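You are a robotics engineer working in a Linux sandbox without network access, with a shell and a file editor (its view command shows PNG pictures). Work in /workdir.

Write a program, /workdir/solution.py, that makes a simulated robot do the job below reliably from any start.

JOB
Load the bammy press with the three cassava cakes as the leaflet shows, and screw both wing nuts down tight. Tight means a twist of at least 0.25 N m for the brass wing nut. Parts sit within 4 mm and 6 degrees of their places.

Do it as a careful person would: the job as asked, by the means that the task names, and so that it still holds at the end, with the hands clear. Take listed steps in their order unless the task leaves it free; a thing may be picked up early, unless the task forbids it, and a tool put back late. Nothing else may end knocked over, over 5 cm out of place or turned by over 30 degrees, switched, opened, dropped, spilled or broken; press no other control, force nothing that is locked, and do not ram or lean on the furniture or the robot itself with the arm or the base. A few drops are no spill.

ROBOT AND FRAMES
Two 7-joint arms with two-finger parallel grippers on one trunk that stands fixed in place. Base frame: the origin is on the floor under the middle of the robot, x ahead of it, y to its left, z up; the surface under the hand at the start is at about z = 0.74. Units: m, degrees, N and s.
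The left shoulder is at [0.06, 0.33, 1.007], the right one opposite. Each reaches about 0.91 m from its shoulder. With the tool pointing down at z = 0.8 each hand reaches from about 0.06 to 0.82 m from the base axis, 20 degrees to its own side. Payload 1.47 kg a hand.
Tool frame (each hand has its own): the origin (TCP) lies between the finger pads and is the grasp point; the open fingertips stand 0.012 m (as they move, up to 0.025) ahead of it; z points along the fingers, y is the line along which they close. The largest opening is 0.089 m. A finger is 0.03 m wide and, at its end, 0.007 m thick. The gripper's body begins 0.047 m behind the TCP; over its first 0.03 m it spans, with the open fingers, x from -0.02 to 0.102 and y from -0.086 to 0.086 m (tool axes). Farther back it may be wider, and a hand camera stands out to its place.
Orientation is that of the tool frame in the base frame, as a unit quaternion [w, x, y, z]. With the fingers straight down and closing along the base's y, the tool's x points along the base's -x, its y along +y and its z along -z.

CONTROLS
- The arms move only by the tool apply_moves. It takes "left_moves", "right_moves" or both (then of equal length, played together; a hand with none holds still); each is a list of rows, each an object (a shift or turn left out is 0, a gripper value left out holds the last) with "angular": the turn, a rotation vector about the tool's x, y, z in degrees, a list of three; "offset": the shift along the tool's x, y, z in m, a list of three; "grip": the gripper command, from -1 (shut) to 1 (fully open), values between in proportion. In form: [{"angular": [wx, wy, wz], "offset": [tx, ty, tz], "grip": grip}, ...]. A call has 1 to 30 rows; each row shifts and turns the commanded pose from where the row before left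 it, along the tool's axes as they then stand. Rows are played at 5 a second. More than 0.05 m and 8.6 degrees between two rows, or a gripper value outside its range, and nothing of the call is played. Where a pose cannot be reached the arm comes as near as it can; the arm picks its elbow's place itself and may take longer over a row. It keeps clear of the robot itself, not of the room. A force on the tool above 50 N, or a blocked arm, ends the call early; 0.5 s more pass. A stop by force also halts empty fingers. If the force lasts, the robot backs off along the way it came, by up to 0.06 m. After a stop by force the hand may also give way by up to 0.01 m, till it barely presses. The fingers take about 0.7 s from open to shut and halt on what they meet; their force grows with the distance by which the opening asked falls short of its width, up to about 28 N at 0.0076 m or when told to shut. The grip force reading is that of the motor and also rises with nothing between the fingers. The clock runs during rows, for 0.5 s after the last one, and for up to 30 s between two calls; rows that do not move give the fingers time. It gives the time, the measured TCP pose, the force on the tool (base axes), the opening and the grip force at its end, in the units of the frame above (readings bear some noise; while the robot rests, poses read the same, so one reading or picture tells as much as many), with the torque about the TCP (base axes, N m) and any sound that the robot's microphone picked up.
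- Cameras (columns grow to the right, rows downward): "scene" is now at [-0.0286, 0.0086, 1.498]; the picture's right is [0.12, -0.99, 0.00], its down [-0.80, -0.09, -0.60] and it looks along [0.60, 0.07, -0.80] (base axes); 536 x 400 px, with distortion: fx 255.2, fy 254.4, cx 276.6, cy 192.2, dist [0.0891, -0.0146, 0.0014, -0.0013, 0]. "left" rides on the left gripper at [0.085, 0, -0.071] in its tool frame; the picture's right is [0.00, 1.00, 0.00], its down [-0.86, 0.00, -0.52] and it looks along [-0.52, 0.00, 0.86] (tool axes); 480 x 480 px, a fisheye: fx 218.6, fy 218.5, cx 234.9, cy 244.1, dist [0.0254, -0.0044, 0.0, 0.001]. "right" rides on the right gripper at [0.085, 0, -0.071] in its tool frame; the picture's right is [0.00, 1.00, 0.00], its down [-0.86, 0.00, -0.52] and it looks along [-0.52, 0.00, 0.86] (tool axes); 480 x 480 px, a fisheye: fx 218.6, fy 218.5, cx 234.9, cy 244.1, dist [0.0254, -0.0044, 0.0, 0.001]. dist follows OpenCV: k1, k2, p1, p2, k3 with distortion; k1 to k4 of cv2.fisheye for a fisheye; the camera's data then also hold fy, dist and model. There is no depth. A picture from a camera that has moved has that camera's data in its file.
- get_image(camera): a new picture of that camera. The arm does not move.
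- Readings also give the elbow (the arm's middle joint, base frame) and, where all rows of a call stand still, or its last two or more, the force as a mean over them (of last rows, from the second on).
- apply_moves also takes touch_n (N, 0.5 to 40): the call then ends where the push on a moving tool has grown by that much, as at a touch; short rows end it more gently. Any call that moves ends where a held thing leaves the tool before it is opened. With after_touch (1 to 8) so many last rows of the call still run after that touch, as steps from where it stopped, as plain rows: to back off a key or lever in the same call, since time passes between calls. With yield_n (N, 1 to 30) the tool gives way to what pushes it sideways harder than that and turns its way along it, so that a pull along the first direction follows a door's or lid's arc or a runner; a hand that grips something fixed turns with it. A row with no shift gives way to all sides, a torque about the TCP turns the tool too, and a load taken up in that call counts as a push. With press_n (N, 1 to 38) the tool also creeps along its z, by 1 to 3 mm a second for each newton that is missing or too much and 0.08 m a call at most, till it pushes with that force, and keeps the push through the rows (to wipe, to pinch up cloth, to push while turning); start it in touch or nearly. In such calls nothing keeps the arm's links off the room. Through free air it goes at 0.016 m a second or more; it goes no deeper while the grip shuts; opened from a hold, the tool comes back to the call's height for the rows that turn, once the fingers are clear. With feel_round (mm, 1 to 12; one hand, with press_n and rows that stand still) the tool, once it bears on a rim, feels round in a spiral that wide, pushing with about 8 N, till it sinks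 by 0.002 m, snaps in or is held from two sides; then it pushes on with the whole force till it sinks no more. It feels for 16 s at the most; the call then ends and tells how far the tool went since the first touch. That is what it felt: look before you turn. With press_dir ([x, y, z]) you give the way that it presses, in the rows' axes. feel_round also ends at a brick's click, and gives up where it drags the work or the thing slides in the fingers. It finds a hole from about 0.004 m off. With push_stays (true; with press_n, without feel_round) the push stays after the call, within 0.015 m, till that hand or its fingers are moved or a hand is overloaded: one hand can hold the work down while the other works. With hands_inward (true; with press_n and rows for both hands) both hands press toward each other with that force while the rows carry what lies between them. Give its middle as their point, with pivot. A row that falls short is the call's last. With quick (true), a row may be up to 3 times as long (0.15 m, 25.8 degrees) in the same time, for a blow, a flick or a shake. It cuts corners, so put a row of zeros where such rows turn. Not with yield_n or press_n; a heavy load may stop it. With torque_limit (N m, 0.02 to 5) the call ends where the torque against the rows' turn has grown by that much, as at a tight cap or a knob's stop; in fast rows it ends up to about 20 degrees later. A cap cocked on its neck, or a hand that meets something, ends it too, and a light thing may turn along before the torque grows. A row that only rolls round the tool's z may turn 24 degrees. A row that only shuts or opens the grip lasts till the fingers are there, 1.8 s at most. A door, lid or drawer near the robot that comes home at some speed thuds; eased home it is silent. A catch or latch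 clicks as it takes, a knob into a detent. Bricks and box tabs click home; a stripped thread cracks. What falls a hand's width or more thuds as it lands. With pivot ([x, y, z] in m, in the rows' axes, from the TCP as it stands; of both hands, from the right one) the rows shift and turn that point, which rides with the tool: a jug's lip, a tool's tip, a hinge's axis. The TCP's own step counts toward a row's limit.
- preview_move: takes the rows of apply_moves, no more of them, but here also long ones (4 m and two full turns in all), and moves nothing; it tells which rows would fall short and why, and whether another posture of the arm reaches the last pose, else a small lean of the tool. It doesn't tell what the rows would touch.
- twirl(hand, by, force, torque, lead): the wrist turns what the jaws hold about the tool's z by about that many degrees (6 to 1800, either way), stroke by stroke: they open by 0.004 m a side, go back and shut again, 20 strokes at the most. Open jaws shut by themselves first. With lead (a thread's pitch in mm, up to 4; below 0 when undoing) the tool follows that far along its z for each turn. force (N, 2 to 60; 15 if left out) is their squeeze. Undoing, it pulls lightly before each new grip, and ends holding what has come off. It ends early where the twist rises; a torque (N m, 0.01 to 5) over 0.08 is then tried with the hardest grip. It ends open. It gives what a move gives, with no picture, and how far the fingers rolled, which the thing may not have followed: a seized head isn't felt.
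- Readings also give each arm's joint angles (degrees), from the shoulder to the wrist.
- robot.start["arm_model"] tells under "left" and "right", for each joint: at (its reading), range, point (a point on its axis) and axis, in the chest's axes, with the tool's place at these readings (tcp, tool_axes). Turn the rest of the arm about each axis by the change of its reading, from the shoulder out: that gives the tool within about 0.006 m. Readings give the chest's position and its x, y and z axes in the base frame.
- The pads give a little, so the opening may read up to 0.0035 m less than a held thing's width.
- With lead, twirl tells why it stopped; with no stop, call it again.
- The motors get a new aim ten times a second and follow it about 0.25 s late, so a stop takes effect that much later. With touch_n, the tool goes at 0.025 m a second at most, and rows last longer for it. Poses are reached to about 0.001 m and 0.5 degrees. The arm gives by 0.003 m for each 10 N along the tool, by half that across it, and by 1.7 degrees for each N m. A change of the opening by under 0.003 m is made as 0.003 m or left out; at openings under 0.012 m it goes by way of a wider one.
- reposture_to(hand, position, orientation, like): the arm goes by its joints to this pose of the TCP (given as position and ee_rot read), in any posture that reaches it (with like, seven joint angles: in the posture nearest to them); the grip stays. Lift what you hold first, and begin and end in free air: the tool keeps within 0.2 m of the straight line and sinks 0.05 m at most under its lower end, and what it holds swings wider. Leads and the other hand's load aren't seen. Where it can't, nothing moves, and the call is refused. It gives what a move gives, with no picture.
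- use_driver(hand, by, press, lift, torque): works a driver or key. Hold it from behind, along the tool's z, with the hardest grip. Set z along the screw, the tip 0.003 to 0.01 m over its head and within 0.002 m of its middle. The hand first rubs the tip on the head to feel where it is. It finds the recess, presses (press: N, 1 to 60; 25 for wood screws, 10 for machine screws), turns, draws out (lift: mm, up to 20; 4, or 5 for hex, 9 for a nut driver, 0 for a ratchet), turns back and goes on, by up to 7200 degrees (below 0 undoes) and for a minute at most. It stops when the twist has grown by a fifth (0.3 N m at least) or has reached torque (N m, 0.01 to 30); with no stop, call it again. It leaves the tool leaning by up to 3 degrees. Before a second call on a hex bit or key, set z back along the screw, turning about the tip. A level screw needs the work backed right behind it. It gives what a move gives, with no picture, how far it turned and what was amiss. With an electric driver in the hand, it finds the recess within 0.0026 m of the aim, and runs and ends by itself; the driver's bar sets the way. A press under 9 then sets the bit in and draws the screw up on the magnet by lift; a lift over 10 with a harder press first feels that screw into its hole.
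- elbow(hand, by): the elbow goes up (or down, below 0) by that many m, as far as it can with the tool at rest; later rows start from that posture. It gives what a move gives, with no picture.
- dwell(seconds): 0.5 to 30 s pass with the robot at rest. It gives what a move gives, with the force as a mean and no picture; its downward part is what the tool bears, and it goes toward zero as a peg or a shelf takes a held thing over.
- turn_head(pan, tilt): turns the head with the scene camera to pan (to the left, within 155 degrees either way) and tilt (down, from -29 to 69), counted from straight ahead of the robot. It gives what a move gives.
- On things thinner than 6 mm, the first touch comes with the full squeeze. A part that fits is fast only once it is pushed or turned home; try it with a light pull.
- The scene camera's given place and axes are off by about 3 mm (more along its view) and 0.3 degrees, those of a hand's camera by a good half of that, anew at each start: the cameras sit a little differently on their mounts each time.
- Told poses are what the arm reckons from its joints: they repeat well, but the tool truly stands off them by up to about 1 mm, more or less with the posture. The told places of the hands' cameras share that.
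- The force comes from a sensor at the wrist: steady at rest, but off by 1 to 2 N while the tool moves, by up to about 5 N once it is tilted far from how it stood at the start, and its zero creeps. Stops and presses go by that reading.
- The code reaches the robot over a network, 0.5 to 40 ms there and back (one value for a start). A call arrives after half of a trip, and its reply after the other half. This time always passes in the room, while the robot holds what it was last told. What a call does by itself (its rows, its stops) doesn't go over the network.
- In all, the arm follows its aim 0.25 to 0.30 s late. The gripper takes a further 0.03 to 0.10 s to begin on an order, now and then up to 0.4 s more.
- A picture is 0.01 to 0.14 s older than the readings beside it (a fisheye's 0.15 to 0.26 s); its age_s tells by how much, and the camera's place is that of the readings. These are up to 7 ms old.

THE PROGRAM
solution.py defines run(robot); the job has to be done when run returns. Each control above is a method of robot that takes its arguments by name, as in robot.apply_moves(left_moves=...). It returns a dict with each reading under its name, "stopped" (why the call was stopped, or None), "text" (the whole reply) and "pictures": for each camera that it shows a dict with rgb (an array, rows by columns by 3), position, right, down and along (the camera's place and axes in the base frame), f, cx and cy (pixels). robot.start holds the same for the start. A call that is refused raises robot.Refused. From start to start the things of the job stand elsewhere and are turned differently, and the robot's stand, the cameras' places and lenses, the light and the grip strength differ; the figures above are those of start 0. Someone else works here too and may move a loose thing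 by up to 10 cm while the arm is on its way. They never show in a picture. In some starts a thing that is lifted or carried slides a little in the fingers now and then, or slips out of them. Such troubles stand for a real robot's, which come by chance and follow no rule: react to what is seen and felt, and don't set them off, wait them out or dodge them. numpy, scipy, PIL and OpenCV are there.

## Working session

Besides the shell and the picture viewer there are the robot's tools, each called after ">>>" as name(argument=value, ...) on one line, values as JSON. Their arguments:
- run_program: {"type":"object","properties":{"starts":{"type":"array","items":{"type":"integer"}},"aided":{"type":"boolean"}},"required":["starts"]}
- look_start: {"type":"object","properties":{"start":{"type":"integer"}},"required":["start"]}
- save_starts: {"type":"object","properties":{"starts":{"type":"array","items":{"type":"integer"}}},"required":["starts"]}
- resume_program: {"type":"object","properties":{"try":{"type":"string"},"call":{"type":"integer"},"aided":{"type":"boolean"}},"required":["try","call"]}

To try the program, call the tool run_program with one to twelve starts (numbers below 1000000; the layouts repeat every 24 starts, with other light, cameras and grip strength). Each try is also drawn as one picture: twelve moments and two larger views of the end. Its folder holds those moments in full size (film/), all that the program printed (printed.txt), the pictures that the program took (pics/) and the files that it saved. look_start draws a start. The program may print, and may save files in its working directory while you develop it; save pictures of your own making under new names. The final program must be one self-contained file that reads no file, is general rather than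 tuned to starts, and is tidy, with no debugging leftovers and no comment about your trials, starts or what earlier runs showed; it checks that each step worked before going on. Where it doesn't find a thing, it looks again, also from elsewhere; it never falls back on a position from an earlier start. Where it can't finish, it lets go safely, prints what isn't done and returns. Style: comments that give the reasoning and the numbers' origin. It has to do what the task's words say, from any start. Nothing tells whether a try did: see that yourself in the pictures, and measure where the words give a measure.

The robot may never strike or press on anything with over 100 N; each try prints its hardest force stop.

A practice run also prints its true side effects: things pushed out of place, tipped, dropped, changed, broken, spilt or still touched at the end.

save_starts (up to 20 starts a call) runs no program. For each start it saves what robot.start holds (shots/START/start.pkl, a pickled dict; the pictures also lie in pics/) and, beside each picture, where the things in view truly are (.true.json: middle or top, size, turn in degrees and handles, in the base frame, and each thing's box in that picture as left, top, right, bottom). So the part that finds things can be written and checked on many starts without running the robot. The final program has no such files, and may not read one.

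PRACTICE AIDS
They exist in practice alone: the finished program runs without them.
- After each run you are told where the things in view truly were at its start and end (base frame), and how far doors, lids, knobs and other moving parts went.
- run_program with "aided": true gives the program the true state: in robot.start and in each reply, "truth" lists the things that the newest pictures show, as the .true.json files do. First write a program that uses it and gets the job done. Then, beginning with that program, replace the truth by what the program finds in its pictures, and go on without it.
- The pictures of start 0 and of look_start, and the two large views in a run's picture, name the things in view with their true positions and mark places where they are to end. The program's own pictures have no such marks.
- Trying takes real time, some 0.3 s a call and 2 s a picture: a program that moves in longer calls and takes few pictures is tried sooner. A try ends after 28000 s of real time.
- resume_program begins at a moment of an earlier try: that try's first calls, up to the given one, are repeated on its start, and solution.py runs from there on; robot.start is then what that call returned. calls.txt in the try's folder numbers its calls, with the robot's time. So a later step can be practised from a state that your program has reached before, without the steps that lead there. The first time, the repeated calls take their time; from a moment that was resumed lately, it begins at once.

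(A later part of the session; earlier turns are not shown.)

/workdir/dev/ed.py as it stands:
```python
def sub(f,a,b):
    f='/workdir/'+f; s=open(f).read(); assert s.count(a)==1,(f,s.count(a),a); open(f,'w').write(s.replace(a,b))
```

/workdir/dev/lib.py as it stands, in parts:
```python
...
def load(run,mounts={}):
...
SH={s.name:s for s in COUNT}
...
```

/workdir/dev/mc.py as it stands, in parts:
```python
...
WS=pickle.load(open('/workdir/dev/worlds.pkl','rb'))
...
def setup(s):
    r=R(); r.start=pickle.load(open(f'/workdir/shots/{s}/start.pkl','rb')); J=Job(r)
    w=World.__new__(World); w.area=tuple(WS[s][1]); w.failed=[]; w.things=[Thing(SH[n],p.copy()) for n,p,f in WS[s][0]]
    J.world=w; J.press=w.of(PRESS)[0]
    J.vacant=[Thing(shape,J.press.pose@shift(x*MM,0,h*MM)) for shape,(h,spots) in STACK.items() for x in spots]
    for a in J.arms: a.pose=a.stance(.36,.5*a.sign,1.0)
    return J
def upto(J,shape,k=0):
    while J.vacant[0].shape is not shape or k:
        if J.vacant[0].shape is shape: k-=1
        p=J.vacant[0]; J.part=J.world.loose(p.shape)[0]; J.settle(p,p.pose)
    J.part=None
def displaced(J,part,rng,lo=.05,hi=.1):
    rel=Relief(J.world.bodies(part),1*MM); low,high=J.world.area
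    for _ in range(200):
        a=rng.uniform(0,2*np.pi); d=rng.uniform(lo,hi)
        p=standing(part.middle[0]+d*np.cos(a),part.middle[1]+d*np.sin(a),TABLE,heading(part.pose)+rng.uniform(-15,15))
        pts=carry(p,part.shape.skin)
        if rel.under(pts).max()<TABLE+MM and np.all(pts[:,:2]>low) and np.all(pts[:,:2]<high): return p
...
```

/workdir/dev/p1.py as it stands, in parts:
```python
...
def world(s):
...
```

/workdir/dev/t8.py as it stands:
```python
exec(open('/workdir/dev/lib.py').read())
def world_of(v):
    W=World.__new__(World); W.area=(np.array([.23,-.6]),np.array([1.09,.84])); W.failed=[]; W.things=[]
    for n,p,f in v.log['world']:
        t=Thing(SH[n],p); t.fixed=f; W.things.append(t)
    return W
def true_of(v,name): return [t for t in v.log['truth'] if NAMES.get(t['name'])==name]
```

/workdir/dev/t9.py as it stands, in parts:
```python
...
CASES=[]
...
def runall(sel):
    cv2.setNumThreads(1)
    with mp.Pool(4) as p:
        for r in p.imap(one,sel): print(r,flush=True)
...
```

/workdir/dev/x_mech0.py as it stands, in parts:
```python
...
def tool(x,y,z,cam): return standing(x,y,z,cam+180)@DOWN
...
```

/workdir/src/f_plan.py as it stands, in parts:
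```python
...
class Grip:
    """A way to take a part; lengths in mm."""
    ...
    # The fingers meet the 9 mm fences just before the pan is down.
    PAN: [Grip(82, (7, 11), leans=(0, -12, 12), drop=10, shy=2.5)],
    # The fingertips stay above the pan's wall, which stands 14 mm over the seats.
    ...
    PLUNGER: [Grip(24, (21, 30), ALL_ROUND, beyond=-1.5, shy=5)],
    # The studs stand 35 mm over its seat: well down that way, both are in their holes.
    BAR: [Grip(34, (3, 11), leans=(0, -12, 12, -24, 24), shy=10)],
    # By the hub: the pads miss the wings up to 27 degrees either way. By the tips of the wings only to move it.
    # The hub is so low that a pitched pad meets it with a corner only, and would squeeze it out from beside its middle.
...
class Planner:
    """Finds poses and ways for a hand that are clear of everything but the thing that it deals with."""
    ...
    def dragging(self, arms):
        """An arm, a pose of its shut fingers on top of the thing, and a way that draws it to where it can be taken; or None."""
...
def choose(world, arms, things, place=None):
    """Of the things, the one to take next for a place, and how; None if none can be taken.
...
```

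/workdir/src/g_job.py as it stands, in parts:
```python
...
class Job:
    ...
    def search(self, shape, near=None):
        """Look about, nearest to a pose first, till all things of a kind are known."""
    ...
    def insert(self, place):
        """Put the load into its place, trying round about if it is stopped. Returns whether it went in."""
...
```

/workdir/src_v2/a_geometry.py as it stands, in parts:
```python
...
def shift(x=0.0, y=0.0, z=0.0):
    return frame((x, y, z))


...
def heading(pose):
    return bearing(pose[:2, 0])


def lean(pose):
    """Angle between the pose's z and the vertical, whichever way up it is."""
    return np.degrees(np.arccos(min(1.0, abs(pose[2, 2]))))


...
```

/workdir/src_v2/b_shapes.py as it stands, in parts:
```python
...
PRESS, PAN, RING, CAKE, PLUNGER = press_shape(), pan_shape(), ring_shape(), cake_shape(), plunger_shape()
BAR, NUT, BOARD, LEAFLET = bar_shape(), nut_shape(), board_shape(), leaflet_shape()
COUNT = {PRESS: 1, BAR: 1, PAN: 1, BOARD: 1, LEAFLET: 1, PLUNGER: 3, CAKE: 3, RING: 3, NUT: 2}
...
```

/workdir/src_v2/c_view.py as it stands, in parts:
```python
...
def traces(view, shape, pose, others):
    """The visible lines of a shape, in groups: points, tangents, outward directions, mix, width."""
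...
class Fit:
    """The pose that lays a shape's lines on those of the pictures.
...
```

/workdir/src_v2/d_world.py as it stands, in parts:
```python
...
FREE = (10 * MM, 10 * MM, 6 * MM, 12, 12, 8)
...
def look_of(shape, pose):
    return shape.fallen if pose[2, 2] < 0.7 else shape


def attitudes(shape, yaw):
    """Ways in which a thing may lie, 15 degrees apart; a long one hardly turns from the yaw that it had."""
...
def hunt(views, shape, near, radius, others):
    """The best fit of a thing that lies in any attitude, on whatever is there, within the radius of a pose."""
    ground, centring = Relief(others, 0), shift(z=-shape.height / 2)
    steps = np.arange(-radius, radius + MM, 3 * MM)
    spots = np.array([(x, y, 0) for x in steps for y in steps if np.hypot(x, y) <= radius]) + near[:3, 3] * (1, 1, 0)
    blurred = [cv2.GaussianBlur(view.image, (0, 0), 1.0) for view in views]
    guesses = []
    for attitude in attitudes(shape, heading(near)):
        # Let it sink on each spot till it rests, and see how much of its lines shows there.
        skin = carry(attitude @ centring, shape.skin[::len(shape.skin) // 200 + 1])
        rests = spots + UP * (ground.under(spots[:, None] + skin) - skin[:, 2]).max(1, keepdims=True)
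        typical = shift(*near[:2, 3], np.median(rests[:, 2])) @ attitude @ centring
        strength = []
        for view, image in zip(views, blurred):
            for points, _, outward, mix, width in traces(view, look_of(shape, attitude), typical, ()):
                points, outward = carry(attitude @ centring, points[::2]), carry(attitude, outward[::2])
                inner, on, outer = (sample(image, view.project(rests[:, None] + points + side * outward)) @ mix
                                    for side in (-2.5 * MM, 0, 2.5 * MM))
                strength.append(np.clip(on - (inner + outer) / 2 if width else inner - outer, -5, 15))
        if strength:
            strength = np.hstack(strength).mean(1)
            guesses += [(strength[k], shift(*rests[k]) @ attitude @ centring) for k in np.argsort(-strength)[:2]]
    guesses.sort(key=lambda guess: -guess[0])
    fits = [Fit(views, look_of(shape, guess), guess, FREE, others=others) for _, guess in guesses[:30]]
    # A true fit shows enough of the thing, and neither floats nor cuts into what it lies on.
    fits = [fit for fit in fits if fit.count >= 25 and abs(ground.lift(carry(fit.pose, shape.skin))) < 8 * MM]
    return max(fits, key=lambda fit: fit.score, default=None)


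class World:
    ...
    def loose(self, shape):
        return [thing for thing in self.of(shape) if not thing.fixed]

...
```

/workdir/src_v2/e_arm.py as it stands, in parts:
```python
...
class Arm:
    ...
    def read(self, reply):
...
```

```bash
cd /workdir; python - <<'E'
import sys; sys.path.insert(0,'dev')
from ed import sub
sub('src/d_world.py','''    guesses = []
    for attitude in attitudes(shape, heading(near)):
''','''    guesses = collections.defaultdict(list)    # for each look apart, as their lines differ in strength
    for attitude in attitudes(shape, heading(near)):
        look = look_of(shape, attitude)
''')
sub('src/d_world.py','''traces(view, look_of(shape, attitude), typical, ()):''','''traces(view, look, typical, ()):''')
sub('src/d_world.py','''            guesses += [(strength[k], shift(*rests[k]) @ attitude @ centring) for k in np.argsort(-strength)[:2]]
    guesses.sort(key=lambda guess: -guess[0])
    fits = [Fit(views, look_of(shape, guess), guess, FREE, others=others) for _, guess in guesses[:30]]
''','''            guesses[look] += [(strength[k], shift(*rests[k]) @ attitude @ centring) for k in np.argsort(-strength)[:2]]
    fits = [Fit(views, look, guess, FREE, others=others)
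            for look in guesses for _, guess in sorted(guesses[look], key=lambda guess: -guess[0])[:30]]
''')
E
cat > dev/t10.py <<'E'
exec(open('/workdir/dev/t9.py').read().split("if __name__")[0])
runall([i for i,c in enumerate(CASES) if c['shape'] is RING and c['tilt'] and np.linalg.norm((c['drop']-c['true'])[:2])<.06])
E
OMP_NUM_THREADS=1 timeout 570 python dev/t10.py; for r in 128 129 130; do echo $r; grep -n "DROP\|LIES\|FAILED\|RECOV\|found\|hunted" runs/028_start$r/debug.txt | cut -c1-140 | tail -12; done
```

```text
120 (41, 42) ring tilt 15 z 60 far 3: 0.58/2/13  0.58/5/3  0.59/5/3 13s
121 (25, 26) ring tilt 12 z 59 far 26: 0.72/2/11  0.71/2/11  0.71/2/11 13s
122 (39, 40) ring tilt 155 z 40 far 58: 1.00/1/26  1.00/1/25  1.00/1/25 13s
122 (75, 76) ring tilt 90 z 29 far 59: 0.72/1/89  0.72/1/89  0.72/1/89 14s
123 (40, 41) ring tilt 90 z 29 far 40: 0.84/3/88  0.82/2/89  0.83/2/90 13s
126 (37, 38) ring tilt 10 z 58 far 18: 0.99/1/10  0.99/1/10  0.99/1/10 12s
126 (56, 57) ring tilt 90 z 29 far 21: 0.61/2/90  0.61/2/90  0.62/1/90 12s
129 (35, 36) ring tilt 90 z 29 far 53: 0.67/1/90  0.67/0/90  0.68/1/90 12s
128
511:      found plunger [0.37 0.06 0.76] lean 0
526:      found plunger [0.38 0.06 0.76] lean 0
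552:      found plunger [0.37 0.06 0.76] lean 0
568:      found plunger [0.38 0.06 0.76] lean 0
594:      found plunger [0.37 0.06 0.76] lean 0
610:      found plunger [0.38 0.06 0.76] lean 0
636:      found plunger [0.38 0.06 0.76] lean 0
660:      found cake [ 0.39 -0.19  0.75] lean 0
678:      found plunger [0.38 0.06 0.76] lean 0
693:      found cake [ 0.4  -0.19  0.76] lean 0
719:      found plunger [0.37 0.06 0.76] lean 0
731:FAILED no ring could be put in its place
129
461:      found cake [ 0.59 -0.16  0.76] lean 24
487:      found ring [0.71 0.15 0.79] lean 55
496:      found cake [ 0.59 -0.18  0.75] lean 0
506:      found cake [ 0.6  -0.17  0.75] lean 0
520:      found cake [ 0.59 -0.17  0.75] lean 0
534:      found ring [0.71 0.15 0.79] lean 55
550:      found cake [ 0.6  -0.17  0.75] lean 0
564:      found cake [ 0.59 -0.17  0.75] lean 0
578:      found ring [0.71 0.15 0.79] lean 55
595:      found cake [ 0.59 -0.16  0.76] lean 23
621:      found ring [0.71 0.15 0.79] lean 54
634:FAILED no ring could be put in its place
130
64:   hunted ('0.90', array([588.53, 160.56, 778.43]), 'lean 0')
65:   hunted pan 588.6 160.5 787.4 yaw 87.4 lean 0 | err -0.4 -0.5 -0.6 yaw 88 tilt 0
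74:LIES pan -8 49 48 tilt 0 pics 29 30
76:   hunted ('0.88', array([588.32, 160.49, 778.03]), 'lean 1')
77:   hunted pan 588.4 160.4 787.0 yaw 87.4 lean 1 | err -0.6 -0.6 -1.0 yaw 88 tilt 0
86:LIES pan -8 49 48 tilt 0 pics 32 33
88:   hunted ('0.90', array([588.63, 159.15, 779.07]), 'lean 1')
89:   hunted pan 588.6 159.1 788.1 yaw 87.5 lean 1 | err -0.4 -1.9 0.1 yaw 88 tilt 0
98:LIES pan -8 49 48 tilt 0 pics 35 36
100:   hunted ('0.90', array([588.75, 159.05, 779.15]), 'lean 1')
101:   hunted pan 588.7 159.0 788.2 yaw 87.5 lean 1 | err -0.3 -2.0 0.2 yaw 88 tilt 0
107:FAILED no pan could be put in its place
```

```bash
cd /workdir; for r in 128 129; do echo $r; grep -n "DROP\|LIES\|RECOV\|found ring\|gone ring\|found nut\|hunted\|== \|TROUBLE" runs/028_start$r/debug.txt | cut -c1-130 | head -42; done
```

```text
128
20:== pan [0.38 0.36 0.74] left square lean 0 cost 0.4 59.0
30:DROP pan at 9 19 161 for 0 0 39
31:!! TROUBLE forced drop
36:LIES pan 9 20 48 tilt 0 pics 20 21
38:   hunted ('0.93', array([567.75,  77.94, 779.55]), 'lean 1')
39:   hunted pan 567.7 77.8 788.6 yaw 92.3 lean 1 | err -0.3 -1.2 0.6 yaw -88 tilt 0
40:== pan [0.57 0.08 0.78] right square lean 1 cost 0.5 94.1
60:RECOVERED pan
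61:== ring [0.53 0.39 0.74] left square lean 0 cost 0.0 159.3
65:      gone ring [0.53 0.39 0.76] 0.00 2
66:      found ring [0.49 0.34 0.76] lean 0
67:!! TROUBLE the ring is not where it was
68:== ring [0.49 0.34 0.74] left square lean 0 cost 0.0 200.9
77:DROP ring at 74 49 87 for 75 -1 53
78:!! TROUBLE forced drop
83:LIES ring 137 86 29 tilt 90 pics 33 34
87:   hunted ('0.38', array([604.13, 134.06, 791.63]), 'lean 63')
129:== ring [0.65 0.32 0.74] left square lean 0 cost 0.0 326.8
147:RECOVERED ring
148:== ring [0.74 0.26 0.74] left square lean 0 cost 0.2 392.9
157:DROP ring at 89 -75 103 for -1 -1 53
158:!! TROUBLE forced drop
163:LIES ring 89 -172 19 tilt 180 / 137 86 29 tilt 90 pics 62 63
164:      found ring [0.76 0.16 0.76] lean 0
167:   hunted ('0.38', array([645.27, 129.18, 831.1 ]), 'lean 71')
208:== ring [0.76 0.16 0.74] left  lean 12 cost 1.1 526.6
218:== ring [0.72 0.17 0.74] left square lean 0 cost 0.0 574.0
236:RECOVERED ring
275:!! TROUBLE no ring can be taken
317:!! TROUBLE no ring can be taken
358:!! TROUBLE no ring can be taken
399:!! TROUBLE no ring can be taken
440:!! TROUBLE no ring can be taken
481:!! TROUBLE no ring can be taken
522:!! TROUBLE no ring can be taken
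564:!! TROUBLE no ring can be taken
606:!! TROUBLE no ring can be taken
647:!! TROUBLE no ring can be taken
689:!! TROUBLE no ring can be taken
730:!! TROUBLE no ring can be taken
129
23:== pan [0.54 0.5  0.74] left square lean 0 cost 0.1 59.9
31:!! TROUBLE the left arm did not get where it was sent (stopped in row 3 (left hand): the held thing left the tool; the commande
36:LIES pan 430 47 9 tilt 0 pics 19 20
38:== pan [0.54 0.5  0.74] left square lean 0 cost 0.1 134.2
46:!! TROUBLE the left arm did not get where it was sent (stopped in row 3 (left hand): the held thing left the tool; the commande
51:LIES pan 429 46 9 tilt 0 pics 24 25
53:== pan [0.54 0.5  0.74] left square lean 0 cost 0.1 169.1
72:== ring [0.72 0.36 0.74] left square lean 0 cost 0.1 202.7
81:DROP ring at 105 -47 87 for 76 -1 53
82:!! TROUBLE forced drop
87:LIES ring 120 -98 29 tilt 90 pics 35 36
91:   hunted ('0.68', array([667.28, 186.16, 769.17]), 'lean 90')
92:   hunted ring 686.1 189.0 769.2 yaw 98.5 lean 90 | err 0.1 -0.0 0.2 yaw 99 tilt 90
93:== ring [0.41 0.05 0.74] left square lean 0 cost 0.1 245.8
97:      gone ring [0.41 0.05 0.76] 0.06 4
98:      found ring [0.36 0.06 0.76] lean 0
99:!! TROUBLE the ring is not where it was
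100:== ring [0.36 0.06 0.74] left square lean 0 cost 0.1 261.3
136:RECOVERED ring
137:== ring [0.79 0.54 0.74] left  lean 24 cost 2.3 319.4
147:== ring [0.7  0.36 0.74] left square lean 0 cost 0.1 348.0
156:DROP ring at 145 -54 122 for -0 -1 53
157:!! TROUBLE forced drop
162:LIES ring 274 35 29 tilt 90 / 83 -107 29 tilt 90 pics 54 55
165:   hunted ('0.39', array([615.04, 173.27, 841.68]), 'lean 77')
170:      gone ring [0.69 0.19 0.77] 0.14 16
179:      found ring [0.71 0.15 0.79] lean 55
182:      gone ring [0.71 0.15 0.79] 0.24 7
236:      found ring [0.71 0.15 0.79] lean 54
245:      gone ring [0.71 0.15 0.79] 0.21 13
248:!! TROUBLE no ring can be taken
276:      found ring [0.71 0.15 0.79] lean 55
285:      gone ring [0.71 0.15 0.79] 0.13 8
288:!! TROUBLE no ring can be taken
316:      found ring [0.71 0.15 0.79] lean 55
325:      gone ring [0.71 0.15 0.79] 0.22 11
328:!! TROUBLE no ring can be taken
356:      found ring [0.71 0.15 0.79] lean 54
365:      gone ring [0.71 0.15 0.79] 0.14 4
368:!! TROUBLE no ring can be taken
396:      found ring [0.71 0.14 0.79] lean 54
408:      gone ring [0.71 0.14 0.79] 0.10 5
```

```bash
cd /workdir; grep -n "== bar\|on top\|dragged\|STOPPED\|TROUBLE\|measured.*bar\|down #\|LIES bar" runs/028_start126/debug.txt | awk -F: '$1>330' | cut -c1-230 | head -24; grep -h "on top\|dragged" runs/02[5-8]*/debug.txt | cut -c1-150 | head -30; cat dev/mc.py
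```

```text
346:   down #597 t 867 w 66.8 sq 0.0 F 0.6 0.8 0.3 T -0.11 0.11 0.00 err 0.4 -0.4 0.7 | 0.1 -0.1 -0.0  
355:!! TROUBLE forced drop
367:   down #639 t 926 w 66.5 sq 0.1 F 0.5 0.9 0.5 T -0.12 0.08 0.00 err -0.4 0.1 0.3 | 0.3 0.2 0.2  
390:   down #668 t 966 w 40.5 sq 0.1 F -0.1 -0.4 0.3 T 0.07 -0.02 -0.01 err 0.2 -0.8 -0.6 | 0.0 -0.1 -0.1  
408:   down #692 t 998 w 40.5 sq 0.0 F 0.2 -0.4 0.3 T 0.07 0.02 -0.01 err 0.6 0.9 0.4 | 0.2 0.1 0.2  
426:   down #717 t 1030 w 39.9 sq 0.1 F 0.5 0.7 0.2 T -0.10 0.08 0.00 err 0.1 0.0 1.0 | -0.2 0.3 -0.4  
430:   set down #723 t 1042 w 24.0 sq 27.8 F 0.4 0.8 0.5 T -0.09 0.05 0.01 err 0.4 0.6 -0.0 | 0.1 -0.1 -0.0 stopped in row 13 (right hand): the force on the t 
436:   down #737 t 1062 w 40.5 sq 0.2 F 0.1 -0.5 0.1 T 0.09 0.01 -0.01 err -0.3 0.1 0.3 | 0.1 -0.2 0.2  
459:== bar [0.71 0.29 0.74] left square lean 0 cost 0.1 1093.8
461:   measured 1.00 bar 710.5 287.6 751.0 yaw 92.2 lean 0 | err 0.5 0.6 0.0 yaw -88 tilt 0
463:   measured 1.00 bar 710.4 287.5 751.0 yaw 92.2 lean 0 | err 0.4 0.5 0.0 yaw -88 tilt 0
464:   down #773 t 1108 w 50.3 sq 0.0 F 0.3 -0.5 0.4 T 0.07 0.04 -0.01 err 0.0 0.2 -0.5 | -0.3 -0.2 0.1  
469:!! TROUBLE forced drop
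474:LIES bar -12 -235 11 tilt 0 pics 141 142
476:== bar [0.82 0.21 0.74] left  lean 24 cost 5.8 1131.2
478:   measured 0.96 bar 821.8 208.7 751.0 yaw 79.5 lean 0 | err -1.2 0.7 0.0 yaw -100 tilt 0
480:   measured 0.95 bar 821.9 208.7 751.0 yaw 79.4 lean 0 | err -1.1 0.7 0.0 yaw -100 tilt 0
481:   down #805 t 1145 w 50.3 sq 0.1 F -0.3 -0.4 0.1 T 0.05 -0.03 0.03 err 0.1 0.6 0.4 | -0.0 -0.2 0.2  
482:   STOPPED apply_moves #806 stopped in row 1 (left hand): the held thing left the tool; the commanded pose is now the measured one
483:!! TROUBLE the fingers did not get round the bar
486:LIES bar -15 -256 11 tilt 0 pics 145 146
488:== bar [0.84 0.21 0.74] left  lean 24 cost 7.7 1165.8
490:   measured 0.88 bar 842.7 205.8 751.0 yaw 84.3 lean 0 | err -1.3 0.8 -0.0 yaw -96 tilt 0
492:   measured 0.89 bar 842.8 205.7 751.0 yaw 84.3 lean 0 | err -1.2 0.7 0.0 yaw -96 tilt 0
   on top #70 t 817 w 0.0 sq 22.1 F -0.2 0.2 1.1 T -0.06 0.01 0.01 err -0.1 0.2 0.0 | -0.1 0.2 0.2 stopped in row 10 (left hand): the force on the to 
   dragged #71 t 821 w 0.0 sq 22.1 F -1.7 0.0 3.2 T 0.00 0.02 0.02 err 0.6 0.4 0.0 | -0.1 0.1 0.2  
   on top #98 t 155 w 0.0 sq 22.0 F -0.6 -0.1 0.7 T -0.03 -0.01 0.00 err 0.5 -0.4 16.2 | -0.0 -0.0 0.2 stopped in row 2 (right hand): the force on the
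   dragged #99 t 162 w 0.0 sq 21.8 F 0.7 -1.8 4.2 T -0.04 -0.01 -0.01 err 0.5 -0.5 5.9 | 0.2 -0.0 0.2  
   on top #937 t 1384 w 0.0 sq 21.7 F 0.9 1.5 1.1 T -0.22 0.14 -0.13 err -0.1 -0.2 1.9 | 0.2 0.1 -0.2 stopped in row 8 (left hand): the force on the t
   dragged #938 t 1388 w 0.0 sq 22.1 F -0.5 1.0 4.2 T -0.33 0.15 -0.19 err -0.4 -0.7 -8.3 | 0.1 -0.4 -0.0  
   on top #556 t 756 w 0.0 sq 22.3 F -0.4 0.2 0.2 T -0.03 -0.06 0.00 err 0.1 -0.9 1.7 | -0.1 -0.0 -0.1 stopped in row 10 (left hand): the force on the
   dragged #557 t 760 w 0.0 sq 21.7 F 0.0 0.1 3.5 T -0.05 0.03 0.00 err -0.3 -1.2 -5.2 | 0.1 0.0 0.4  
   on top #956 t 1330 w 0.0 sq 20.4 F 0.0 -0.4 1.0 T 0.07 0.00 -0.01 err -0.8 -0.4 -1.5 | -0.0 0.0 -0.2 stopped in row 10 (right hand): the force on t
   dragged #957 t 1334 w 0.0 sq 20.1 F 0.2 -0.5 1.0 T 0.10 0.02 -0.02 err -0.7 0.5 -12.9 | -0.0 0.0 -0.2  
   on top #980 t 1373 w 0.0 sq 20.4 F -0.1 -0.5 0.9 T 0.09 -0.01 -0.01 err -0.3 0.1 -0.3 | -0.4 0.3 -0.1 stopped in row 10 (right hand): the force on 
   dragged #981 t 1376 w 0.0 sq 20.8 F 0.0 -0.3 0.8 T 0.05 0.00 -0.01 err -0.0 0.9 -12.1 | -0.3 0.2 -0.1  
   on top #1004 t 1414 w 0.0 sq 20.2 F -0.2 -0.4 1.1 T 0.07 0.00 -0.01 err 0.1 -0.1 -1.7 | -0.2 -0.1 -0.1 stopped in row 10 (right hand): the force on
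   dragged #1005 t 1418 w 0.0 sq 20.6 F -0.1 -0.5 0.8 T 0.09 -0.01 -0.01 err 0.1 -0.1 -13.6 | -0.1 -0.1 -0.1  
   on top #1028 t 1456 w 0.0 sq 20.5 F -0.3 -0.6 1.1 T 0.09 -0.01 -0.02 err -0.2 0.4 -0.8 | -0.2 0.3 -0.3 stopped in row 10 (right hand): the force on
   dragged #1029 t 1460 w 0.0 sq 20.7 F -0.2 -0.5 1.0 T 0.09 -0.03 -0.01 err -0.6 0.4 -13.4 | -0.1 0.2 -0.3  
   on top #1052 t 1499 w 0.0 sq 20.8 F -0.4 -0.4 0.9 T 0.09 -0.03 -0.02 err 0.3 0.3 -0.7 | -0.2 0.1 -0.1 stopped in row 10 (right hand): the force on 
   dragged #1053 t 1503 w 0.0 sq 20.4 F -0.3 -0.4 0.6 T 0.06 -0.04 -0.02 err -0.2 0.6 -15.4 | -0.1 0.1 -0.1  
   on top #1076 t 1542 w 0.0 sq 20.8 F -0.5 -0.8 1.2 T 0.12 -0.03 -0.01 err 0.6 0.7 -0.3 | 0.1 -0.2 -0.2 stopped in row 10 (right hand): the force on 
   dragged #1077 t 1546 w 0.0 sq 20.7 F -0.1 -0.4 1.0 T 0.07 0.00 -0.01 err 0.4 0.5 -11.1 | 0.2 -0.3 -0.2  
   on top #1100 t 1583 w 0.0 sq 21.0 F -0.5 -0.6 1.5 T 0.08 -0.04 -0.02 err 0.0 0.4 -0.2 | 0.1 0.1 -0.3 stopped in row 10 (right hand): the force on t
   dragged #1101 t 1587 w 0.0 sq 20.8 F -0.3 -0.2 1.0 T 0.04 -0.04 -0.02 err 0.1 1.0 -11.0 | -0.0 -0.3 -0.2  
   on top #1139 t 1649 w 0.0 sq 20.6 F -0.8 -0.2 1.2 T 0.06 -0.12 -0.01 err -0.5 0.2 -2.1 | 0.0 0.2 0.0 stopped in row 10 (right hand): the force on t
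   dragged #1140 t 1653 w 0.0 sq 21.0 F -0.5 -0.2 0.8 T 0.04 -0.07 -0.01 err -0.2 -0.5 -13.5 | 0.0 0.2 0.0  
   on top #315 t 467 w 0.0 sq 21.9 F 0.1 0.5 0.7 T -0.10 0.04 0.00 err 0.3 -0.2 1.1 | -0.0 0.3 -0.3 stopped in row 10 (right hand): the force on the t
   dragged #316 t 470 w 0.0 sq 21.9 F 1.5 0.8 3.9 T -0.10 0.02 0.02 err 0.2 0.7 0.4 | 0.3 0.2 -0.4  
   on top #853 t 1223 w 0.0 sq 22.7 F -0.7 -0.6 0.3 T 0.05 -0.07 0.07 err 0.1 -0.5 -1.3 | -0.1 -0.0 0.1 stopped in row 10 (left hand): the force on th
   dragged #854 t 1229 w 0.0 sq 23.0 F -0.5 -0.1 0.2 T 0.00 -0.04 0.02 err 10.5 -13.8 -15.7 | 1.8 -1.0 0.8 stopped in row 28 (left hand): the arm was 
   on top #875 t 1268 w 0.0 sq 22.6 F -0.1 0.0 0.4 T -0.01 -0.06 0.02 err 0.1 0.5 -1.4 | 0.0 -0.0 -0.0 stopped in row 10 (left hand): the force on the
   dragged #876 t 1274 w 0.0 sq 22.8 F -0.5 0.0 -0.1 T -0.01 -0.06 0.01 err 9.2 -12.8 -15.0 | 1.9 -1.1 0.6 stopped in row 28 (left hand): the arm was 
exec(open('/workdir/dev/lib.py').read())
def dbg(*a): pass
WS=pickle.load(open('/workdir/dev/worlds.pkl','rb'))
class R: pass
def setup(s):
    r=R(); r.start=pickle.load(open(f'/workdir/shots/{s}/start.pkl','rb')); J=Job(r)
    w=World.__new__(World); w.area=tuple(WS[s][1]); w.failed=[]; w.things=[Thing(SH[n],p.copy()) for n,p,f in WS[s][0]]
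    J.world=w; J.press=w.of(PRESS)[0]
    J.vacant=[Thing(shape,J.press.pose@shift(x*MM,0,h*MM)) for shape,(h,spots) in STACK.items() for x in spots]
    for a in J.arms: a.pose=a.stance(.36,.5*a.sign,1.0)
    return J
def upto(J,shape,k=0):
    while J.vacant[0].shape is not shape or k:
        if J.vacant[0].shape is shape: k-=1
        p=J.vacant[0]; J.part=J.world.loose(p.shape)[0]; J.settle(p,p.pose)
    J.part=None
def displaced(J,part,rng,lo=.05,hi=.1):
    rel=Relief(J.world.bodies(part),1*MM); low,high=J.world.area
    for _ in range(200):
        a=rng.uniform(0,2*np.pi); d=rng.uniform(lo,hi)
        p=standing(part.middle[0]+d*np.cos(a),part.middle[1]+d*np.sin(a),TABLE,heading(part.pose)+rng.uniform(-15,15))
        pts=carry(p,part.shape.skin)
        if rel.under(pts).max()<TABLE+MM and np.all(pts[:,:2]>low) and np.all(pts[:,:2]<high): return p
def plot(J,extra=(),size=330,centre=None,span=.45):
    im=np.full((size,size,3),255,np.uint8); c=J.press.pose[:2,3] if centre is None else centre
    def px(p): return np.c_[size/2-(p[:,1]-c[1])*size/2/span,size/2-(p[:,0]-c[0])*size/2/span].round().astype(np.int32)
    for sh,pose,col in [(t.shape,t.pose,(150,150,150) if t.fixed else (0,150,0)) for t in J.world.things]+list(extra):
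        for so in sh.solids: cv2.polylines(im,[cv2.convexHull(px(carry(pose,so.corners)))],True,col,1)
    return im
```

```bash
cd /workdir; cat dev/mc1.py; python - <<'E'
import pickle,numpy as np
W=pickle.load(open('dev/worlds.pkl','rb'))
for k in ('bar','pan'):
    print(k,[(s,)+tuple(int(x) for x in np.r_[p[:2,3]*1e3,np.degrees(np.arctan2(p[1,0],p[0,0]))%180]) for s in W for n,p,f in W[s][0] if n==k])
E
```

```text
exec(open('/workdir/dev/mc.py').read())
rng=np.random.default_rng(0); N=int(sys.argv[2]); shape=SH[sys.argv[1]]; ims=[]; n=0; bad=[]; aside=0; t0=time.time()
for s in sorted(WS):
    for k in range(N):
        J=setup(s); upto(J,shape,COUNT[shape]-1)
        part=J.world.loose(shape)[0]
        others=[Thing(SH[nm],p) for nm,p,f in WS[s][0] if nm==shape.name]
        part.pose=others[rng.integers(len(others))].pose
        p=displaced(J,part,rng)
        if p is None: continue
        part.pose=p; n+=1
        J.search=lambda *a: None
        try:
            t,h=J.next_part(J.vacant[0]); aside+=t is not part
        except Trouble:
            bad.append((s,shape.name,p)); ims.append(plot(J,[(shape,p,(0,0,255))],250,p[:2,3],.3)); print(s,p[:2,3],flush=True)
print(shape.name,'n',n,'bad',len(bad),'aside',aside,'time',time.time()-t0)
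pickle.dump(bad,open(f'/workdir/dev/bad_{shape.name}.pkl','wb'))
if ims: sheet(ims[:20],f'/workdir/v/mc_{shape.name}.png',5)
bar [(1, 770, 181, 100), (2, 741, 42, 85), (4, 822, 526, 89), (10, 769, 194, 86), (19, 718, 69, 89), (0, 699, 100, 89), (3, 734, 19, 102), (5, 758, 271, 90), (6, 709, 285, 92), (7, 708, 77, 99), (8, 799, -28, 86), (9, 738, 114, 97), (11, 745, 9, 82), (12, 747, 0, 70), (13, 698, 73, 96), (14, 682, 103, 92), (15, 710, 16, 92), (16, 766, 217, 83), (17, 735, 189, 88), (18, 733, 81, 79), (20, 718, -80, 90), (21, 718, 132, 83), (22, 713, 66, 88), (23, 722, 56, 95)]
pan [(1, 585, 390, 82), (2, 445, 215, 86), (4, 539, 562, 92), (10, 461, 299, 78), (19, 408, 336, 57), (0, 484, 471, 160), (3, 601, 324, 20), (5, 352, 255, 69), (6, 376, 500, 160), (7, 377, 269, 88), (8, 380, 365, 99), (9, 539, 499, 59), (11, 523, 368, 176), (12, 374, 431, 110), (13, 367, 388, 134), (14, 471, 502, 63), (15, 396, 213, 12), (16, 490, 519, 15), (17, 398, 144, 81), (18, 535, 449, 69), (20, 567, 327, 90), (21, 443, 399, 69), (22, 446, 421, 175), (23, 431, 372, 81)]
```

```bash
cd /workdir; python - <<'E'
import sys; sys.path.insert(0,'dev')
from ed import sub
sub('src/f_plan.py','''    PAN: [Grip(82, (7, 11), leans=(0, -12, 12), drop=10, shy=2.5)],''','''    PAN: [Grip(82, (7, 11), drop=10, shy=2.5)],''')
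sub('src/f_plan.py','''    # The studs stand 35 mm over its seat: well down that way, both are in their holes.
    BAR: [Grip(34, (3, 11), leans=(0, -12, 12, -24, 24), shy=10)],''','''    # The studs stand 35 mm over its seat: well down that way, both are in their holes.
    # At a lean of more than 18 degrees the higher finger would pass over it.
    BAR: [Grip(34, (2.5, 11), leans=(0, -9, 9, -18, 18), shy=10)],''')
E
cat > dev/mc3.py <<'E'
exec(open('/workdir/dev/mc.py').read())
import multiprocessing as mp
shape=SH[sys.argv[1]]; N=int(sys.argv[2])
def one(s):
    rng=np.random.default_rng(s); out=[]
    for k in range(N+1):
        J=setup(s); upto(J,shape,COUNT[shape]-1); part=J.world.loose(shape)[0]
        p=displaced(J,part,rng,.04,.1) if k else part.pose
        if p is None: continue
        part.pose=p; c=choose(J.world,J.arms,[part],J.vacant[0].pose)
        if c: h=c[1]; kind='square' if h.square else 'side%.0f'%np.degrees(np.arcsin(abs(h.tool[2,1])))
        else:
            d=Planner(J.world,part).dragging(J.arms); kind='drag%.0f'%lean(d[1]) if d else 'NONE'
        out.append((k>0,kind,s,p))
    return out
with mp.Pool(2) as P: R_=sum(P.map(one,sorted(WS)),[])
for moved in (False,True): print(moved,collections.Counter(r[1] for r in R_ if r[0]==moved))
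for r in R_:
    if r[1] not in('square','side0'): print(r[0],r[1],r[2],(r[3][:2,3]*1e3).round(),round(heading(r[3])%180))
pickle.dump(R_,open('/workdir/dev/mc3_%s.pkl'%shape.name,'wb'))
E
OMP_NUM_THREADS=1 timeout 570 python dev/mc3.py bar 5
```

```text
False Counter({'side0': 8, 'square': 7, 'side9': 6, 'side18': 1, 'side16': 1, 'side8': 1})
True Counter({'side0': 28, 'side9': 27, 'square': 25, 'side18': 13, 'side8': 10, 'side16': 4, 'side7': 4, 'drag40': 3, 'side14': 3, 'drag0': 2, 'drag20': 1})
True side9 0 [788. 110.] 102
True side18 0 [781.  65.] 75
True side9 0 [757. 157.] 94
False side9 1 [770. 181.] 100
True drag0 1 [674. 174.] 89
True side16 1 [826. 162.] 98
True side8 1 [801. 124.] 101
False side9 2 [741.  43.] 86
True side16 2 [805.  84.] 92
True side9 2 [758.  83.] 79
True side8 2 [787. -21.] 83
True side8 2 [775. -19.] 91
True side16 3 [792.  10.] 97
False side18 4 [822. 527.] 90
True side9 4 [743. 564.] 104
True side9 4 [755. 598.] 103
True drag40 4 [856. 596.] 96
True side9 4 [753. 528.] 90
True side9 5 [788. 188.] 91
True side9 5 [794. 219.] 90
True side9 6 [808. 291.] 102
True side8 7 [798.  80.] 108
True side9 7 [750. 142.] 86
True side9 7 [778.  93.] 98
False side16 8 [799. -29.] 87
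True side9 8 [753.  59.] 81
True side18 8 [ 821. -118.] 84
True side8 8 [750.  -3.] 90
True side9 8 [737. -77.] 99
True drag40 8 [836.  22.] 80
True side8 9 [777.  73.] 100
True side18 9 [799.  42.] 83
True side7 9 [828. 118.] 112
False side9 10 [769. 194.] 87
True side8 10 [820. 180.] 97
True side9 10 [811. 251.] 76
True drag40 10 [856. 170.] 82
True side18 10 [814. 175.] 94
False side8 11 [745.   9.] 83
True side18 11 [794.  60.] 86
True side7 11 [794.  18.] 95
True side8 11 [789.  30.] 96
True side9 12 [747.  97.] 61
True side7 12 [791.  35.] 68
True side9 13 [726.   9.] 89
True side9 13 [715. -24.] 98
True side9 14 [733.  43.] 94
True side14 14 [740.  93.] 91
True side18 14 [740.  57.] 90
True side18 15 [782.  37.] 82
True side7 15 [797.   3.] 103
True side8 15 [760. -24.] 84
False side9 16 [767. 217.] 84
True side9 16 [783. 169.] 90
True side9 16 [813. 285.] 98
True side9 17 [764. 149.] 90
True side9 17 [791. 195.] 92
True side9 17 [787. 192.] 79
True side18 17 [814. 147.] 86
False side9 18 [733.  82.] 79
True side18 18 [818. 131.] 81
True side9 18 [775. 123.] 86
True side16 18 [811.  30.] 93
True side18 18 [816.  95.] 84
False side9 19 [719.  70.] 90
True side9 19 [731.  -2.] 89
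True side18 19 [748.   5.] 95
True side18 19 [756.   4.] 97
True side9 19 [741. -20.] 104
True side14 20 [799. -22.] 96
True side8 20 [704. -38.] 77
True drag20 20 [697. -40.] 89
True side9 21 [734.  58.] 90
True drag0 21 [677. 154.] 98
True side14 23 [783. 109.] 106
True side18 23 [785.  83.] 90
```

```bash
cd /workdir; python - <<'E'
import glob,re,collections
C=collections.Counter(); n=0; M=collections.Counter()
for f in sorted(glob.glob('runs/0[12][0-9]_*/debug.txt')):
    kind=None; last=''; L=open(f).read().split('\n'); n+=1
    for i,l in enumerate(L):
        if l.startswith('=='): kind=l.split()[1]
        if 'TROUBLE' in l and re.search('left the tool|slipped|did not come up',l):
            h=next((x for x in L[i+1:i+4] if 'held' in x),'')
            m=re.search(r'true-thought (\S+ \S+ \S+ tilt \d+)',h)
            C[kind]+=1; print(f[5:17],kind,'after',last,m and m[1],end=' || ')
        if 'TROUBLE' in l and 'not where it was' in l: M[kind]+=1
        w=l.split()[:1]
        if w and w[0] in('shut','held','over','lowered'): last=w[0]
print(); print(n,C,M)
E
cat runs/024_*/printed.txt | grep Trying | cut -c1-110 | sort | uniq -c
```

```text
013_start26/ cake after shut None || 013_start26/ nut after lowered None || 013_start28/ pan after held None || 013_start28/ ring after held None || 014_start28/ ring after held 49.0 -21.2 28.1 tilt 0 || 014_start34/ ring after held 40.5 -20.1 27.2 tilt 0 || 014_start34/ cake after held -0.3 1.9 1.6 tilt 27 || 014_start34/ cake after shut 1.4 2.5 22.6 tilt 26 || 014_start34/ cake after held 0.8 0.6 0.8 tilt 25 || 014_start43/ cake after shut 0.8 0.4 6.6 tilt 0 || 014_start43/ cake after held -0.4 0.1 0.4 tilt 0 || 014_start43/ cake after held -1.0 -0.3 -0.1 tilt 0 || 014_start43/ cake after held 0.6 -0.9 25.6 tilt 0 ||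 014_start43/ cake after held -69.8 10.4 24.8 tilt 0 || 014_start43/ cake after shut -2.2 2.1 19.1 tilt 0 || 017_start50/ cake after held -1.5 -4.6 31.2 tilt 0 || 020_start75/ cake after shut -0.1 -0.8 21.1 tilt 0 || 020_start80/ pan after held 55.9 -15.1 26.0 tilt 0 || 020_start80/ ring after held -35.2 0.5 31.1 tilt 0 || 020_start80/ nut after held -1.7 -0.7 10.7 tilt 0 || 020_start84/ bar after held None || 020_start84/ nut after held 31.3 -26.6 61.7 tilt 0 || 020_start86/ nut after held 8.8 38.5 68.1 tilt 0 || 021_start72/ nut after held 45.0 -24.5 36.3 tilt 0 || 021_start72/ nut after held 7.0 -4.3 81.3 tilt 0 || 021_start84/ ring after held -50.0 3.9 28.8 tilt 0 || 021_start84/ nut after held 27.2 -46.1 92.0 tilt 0 || 021_start88/ plunger after held -27.6 40.4 49.1 tilt 0 || 021_start90/ cake after held -31.5 1.6 41.5 tilt 20 || 021_start90/ plunger after held -37.7 13.4 25.4 tilt 0 || 021_start90/ bar after held -21.5 -4.1 95.2 tilt 0 || 021_start95/ ring after held -37.1 -27.5 27.8 tilt 0 || 027_start101 nut after held 29.7 -18.9 56.8 tilt 0 || 028_start120 ring after held 16.0 -7.6 48.8 tilt 13 || 028_start120 ring after held -35.4 -15.2 48.2 tilt 0 || 028_start122 pan after shut 1.4 -0.0 24.4 tilt 0 || 028_start122 ring after held -19.5 12.8 25.5 tilt 0 || 028_start129 pan after shut 0.7 2.2 24.6 tilt 0 || 028_start129 pan after shut 0.4 0.4 24.9 tilt 0 || 
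53 Counter({'cake': 13, 'ring': 9, 'nut': 8, 'pan': 5, 'bar': 2, 'plunger': 2}) Counter({'ring': 10, 'bar': 8, 'plunger': 7, 'pan': 4, 'cake': 3})
     11 Trying again: no bar can be taken.
      1 Trying again: the bar is not where it was.
      1 Trying again: the cake is not where it was.
      1 Trying again: the fingers did not get round the bar.
      1 Trying again: the fingers did not get round the nut.
      1 Trying again: the left arm did not get where it was sent (stopped in row 18 (left hand): the held thing left t
      1 Trying again: the left arm did not get where it was sent (stopped in row 21 (left hand): the held thing left t
      1 Trying again: the left arm did not get where it was sent (stopped in row 5 (left hand): the held thing left th
      1 Trying again: the left arm did not get where it was sent (stopped in row 7 (left hand): the held thing left th
      1 Trying again: the nut is not where it was.
      2 Trying again: the pan is not where it was.
      1 Trying again: the plunger did not come up with the hand.
      2 Trying again: the plunger is not where it was.
      1 Trying again: the ring is not where it was.
```

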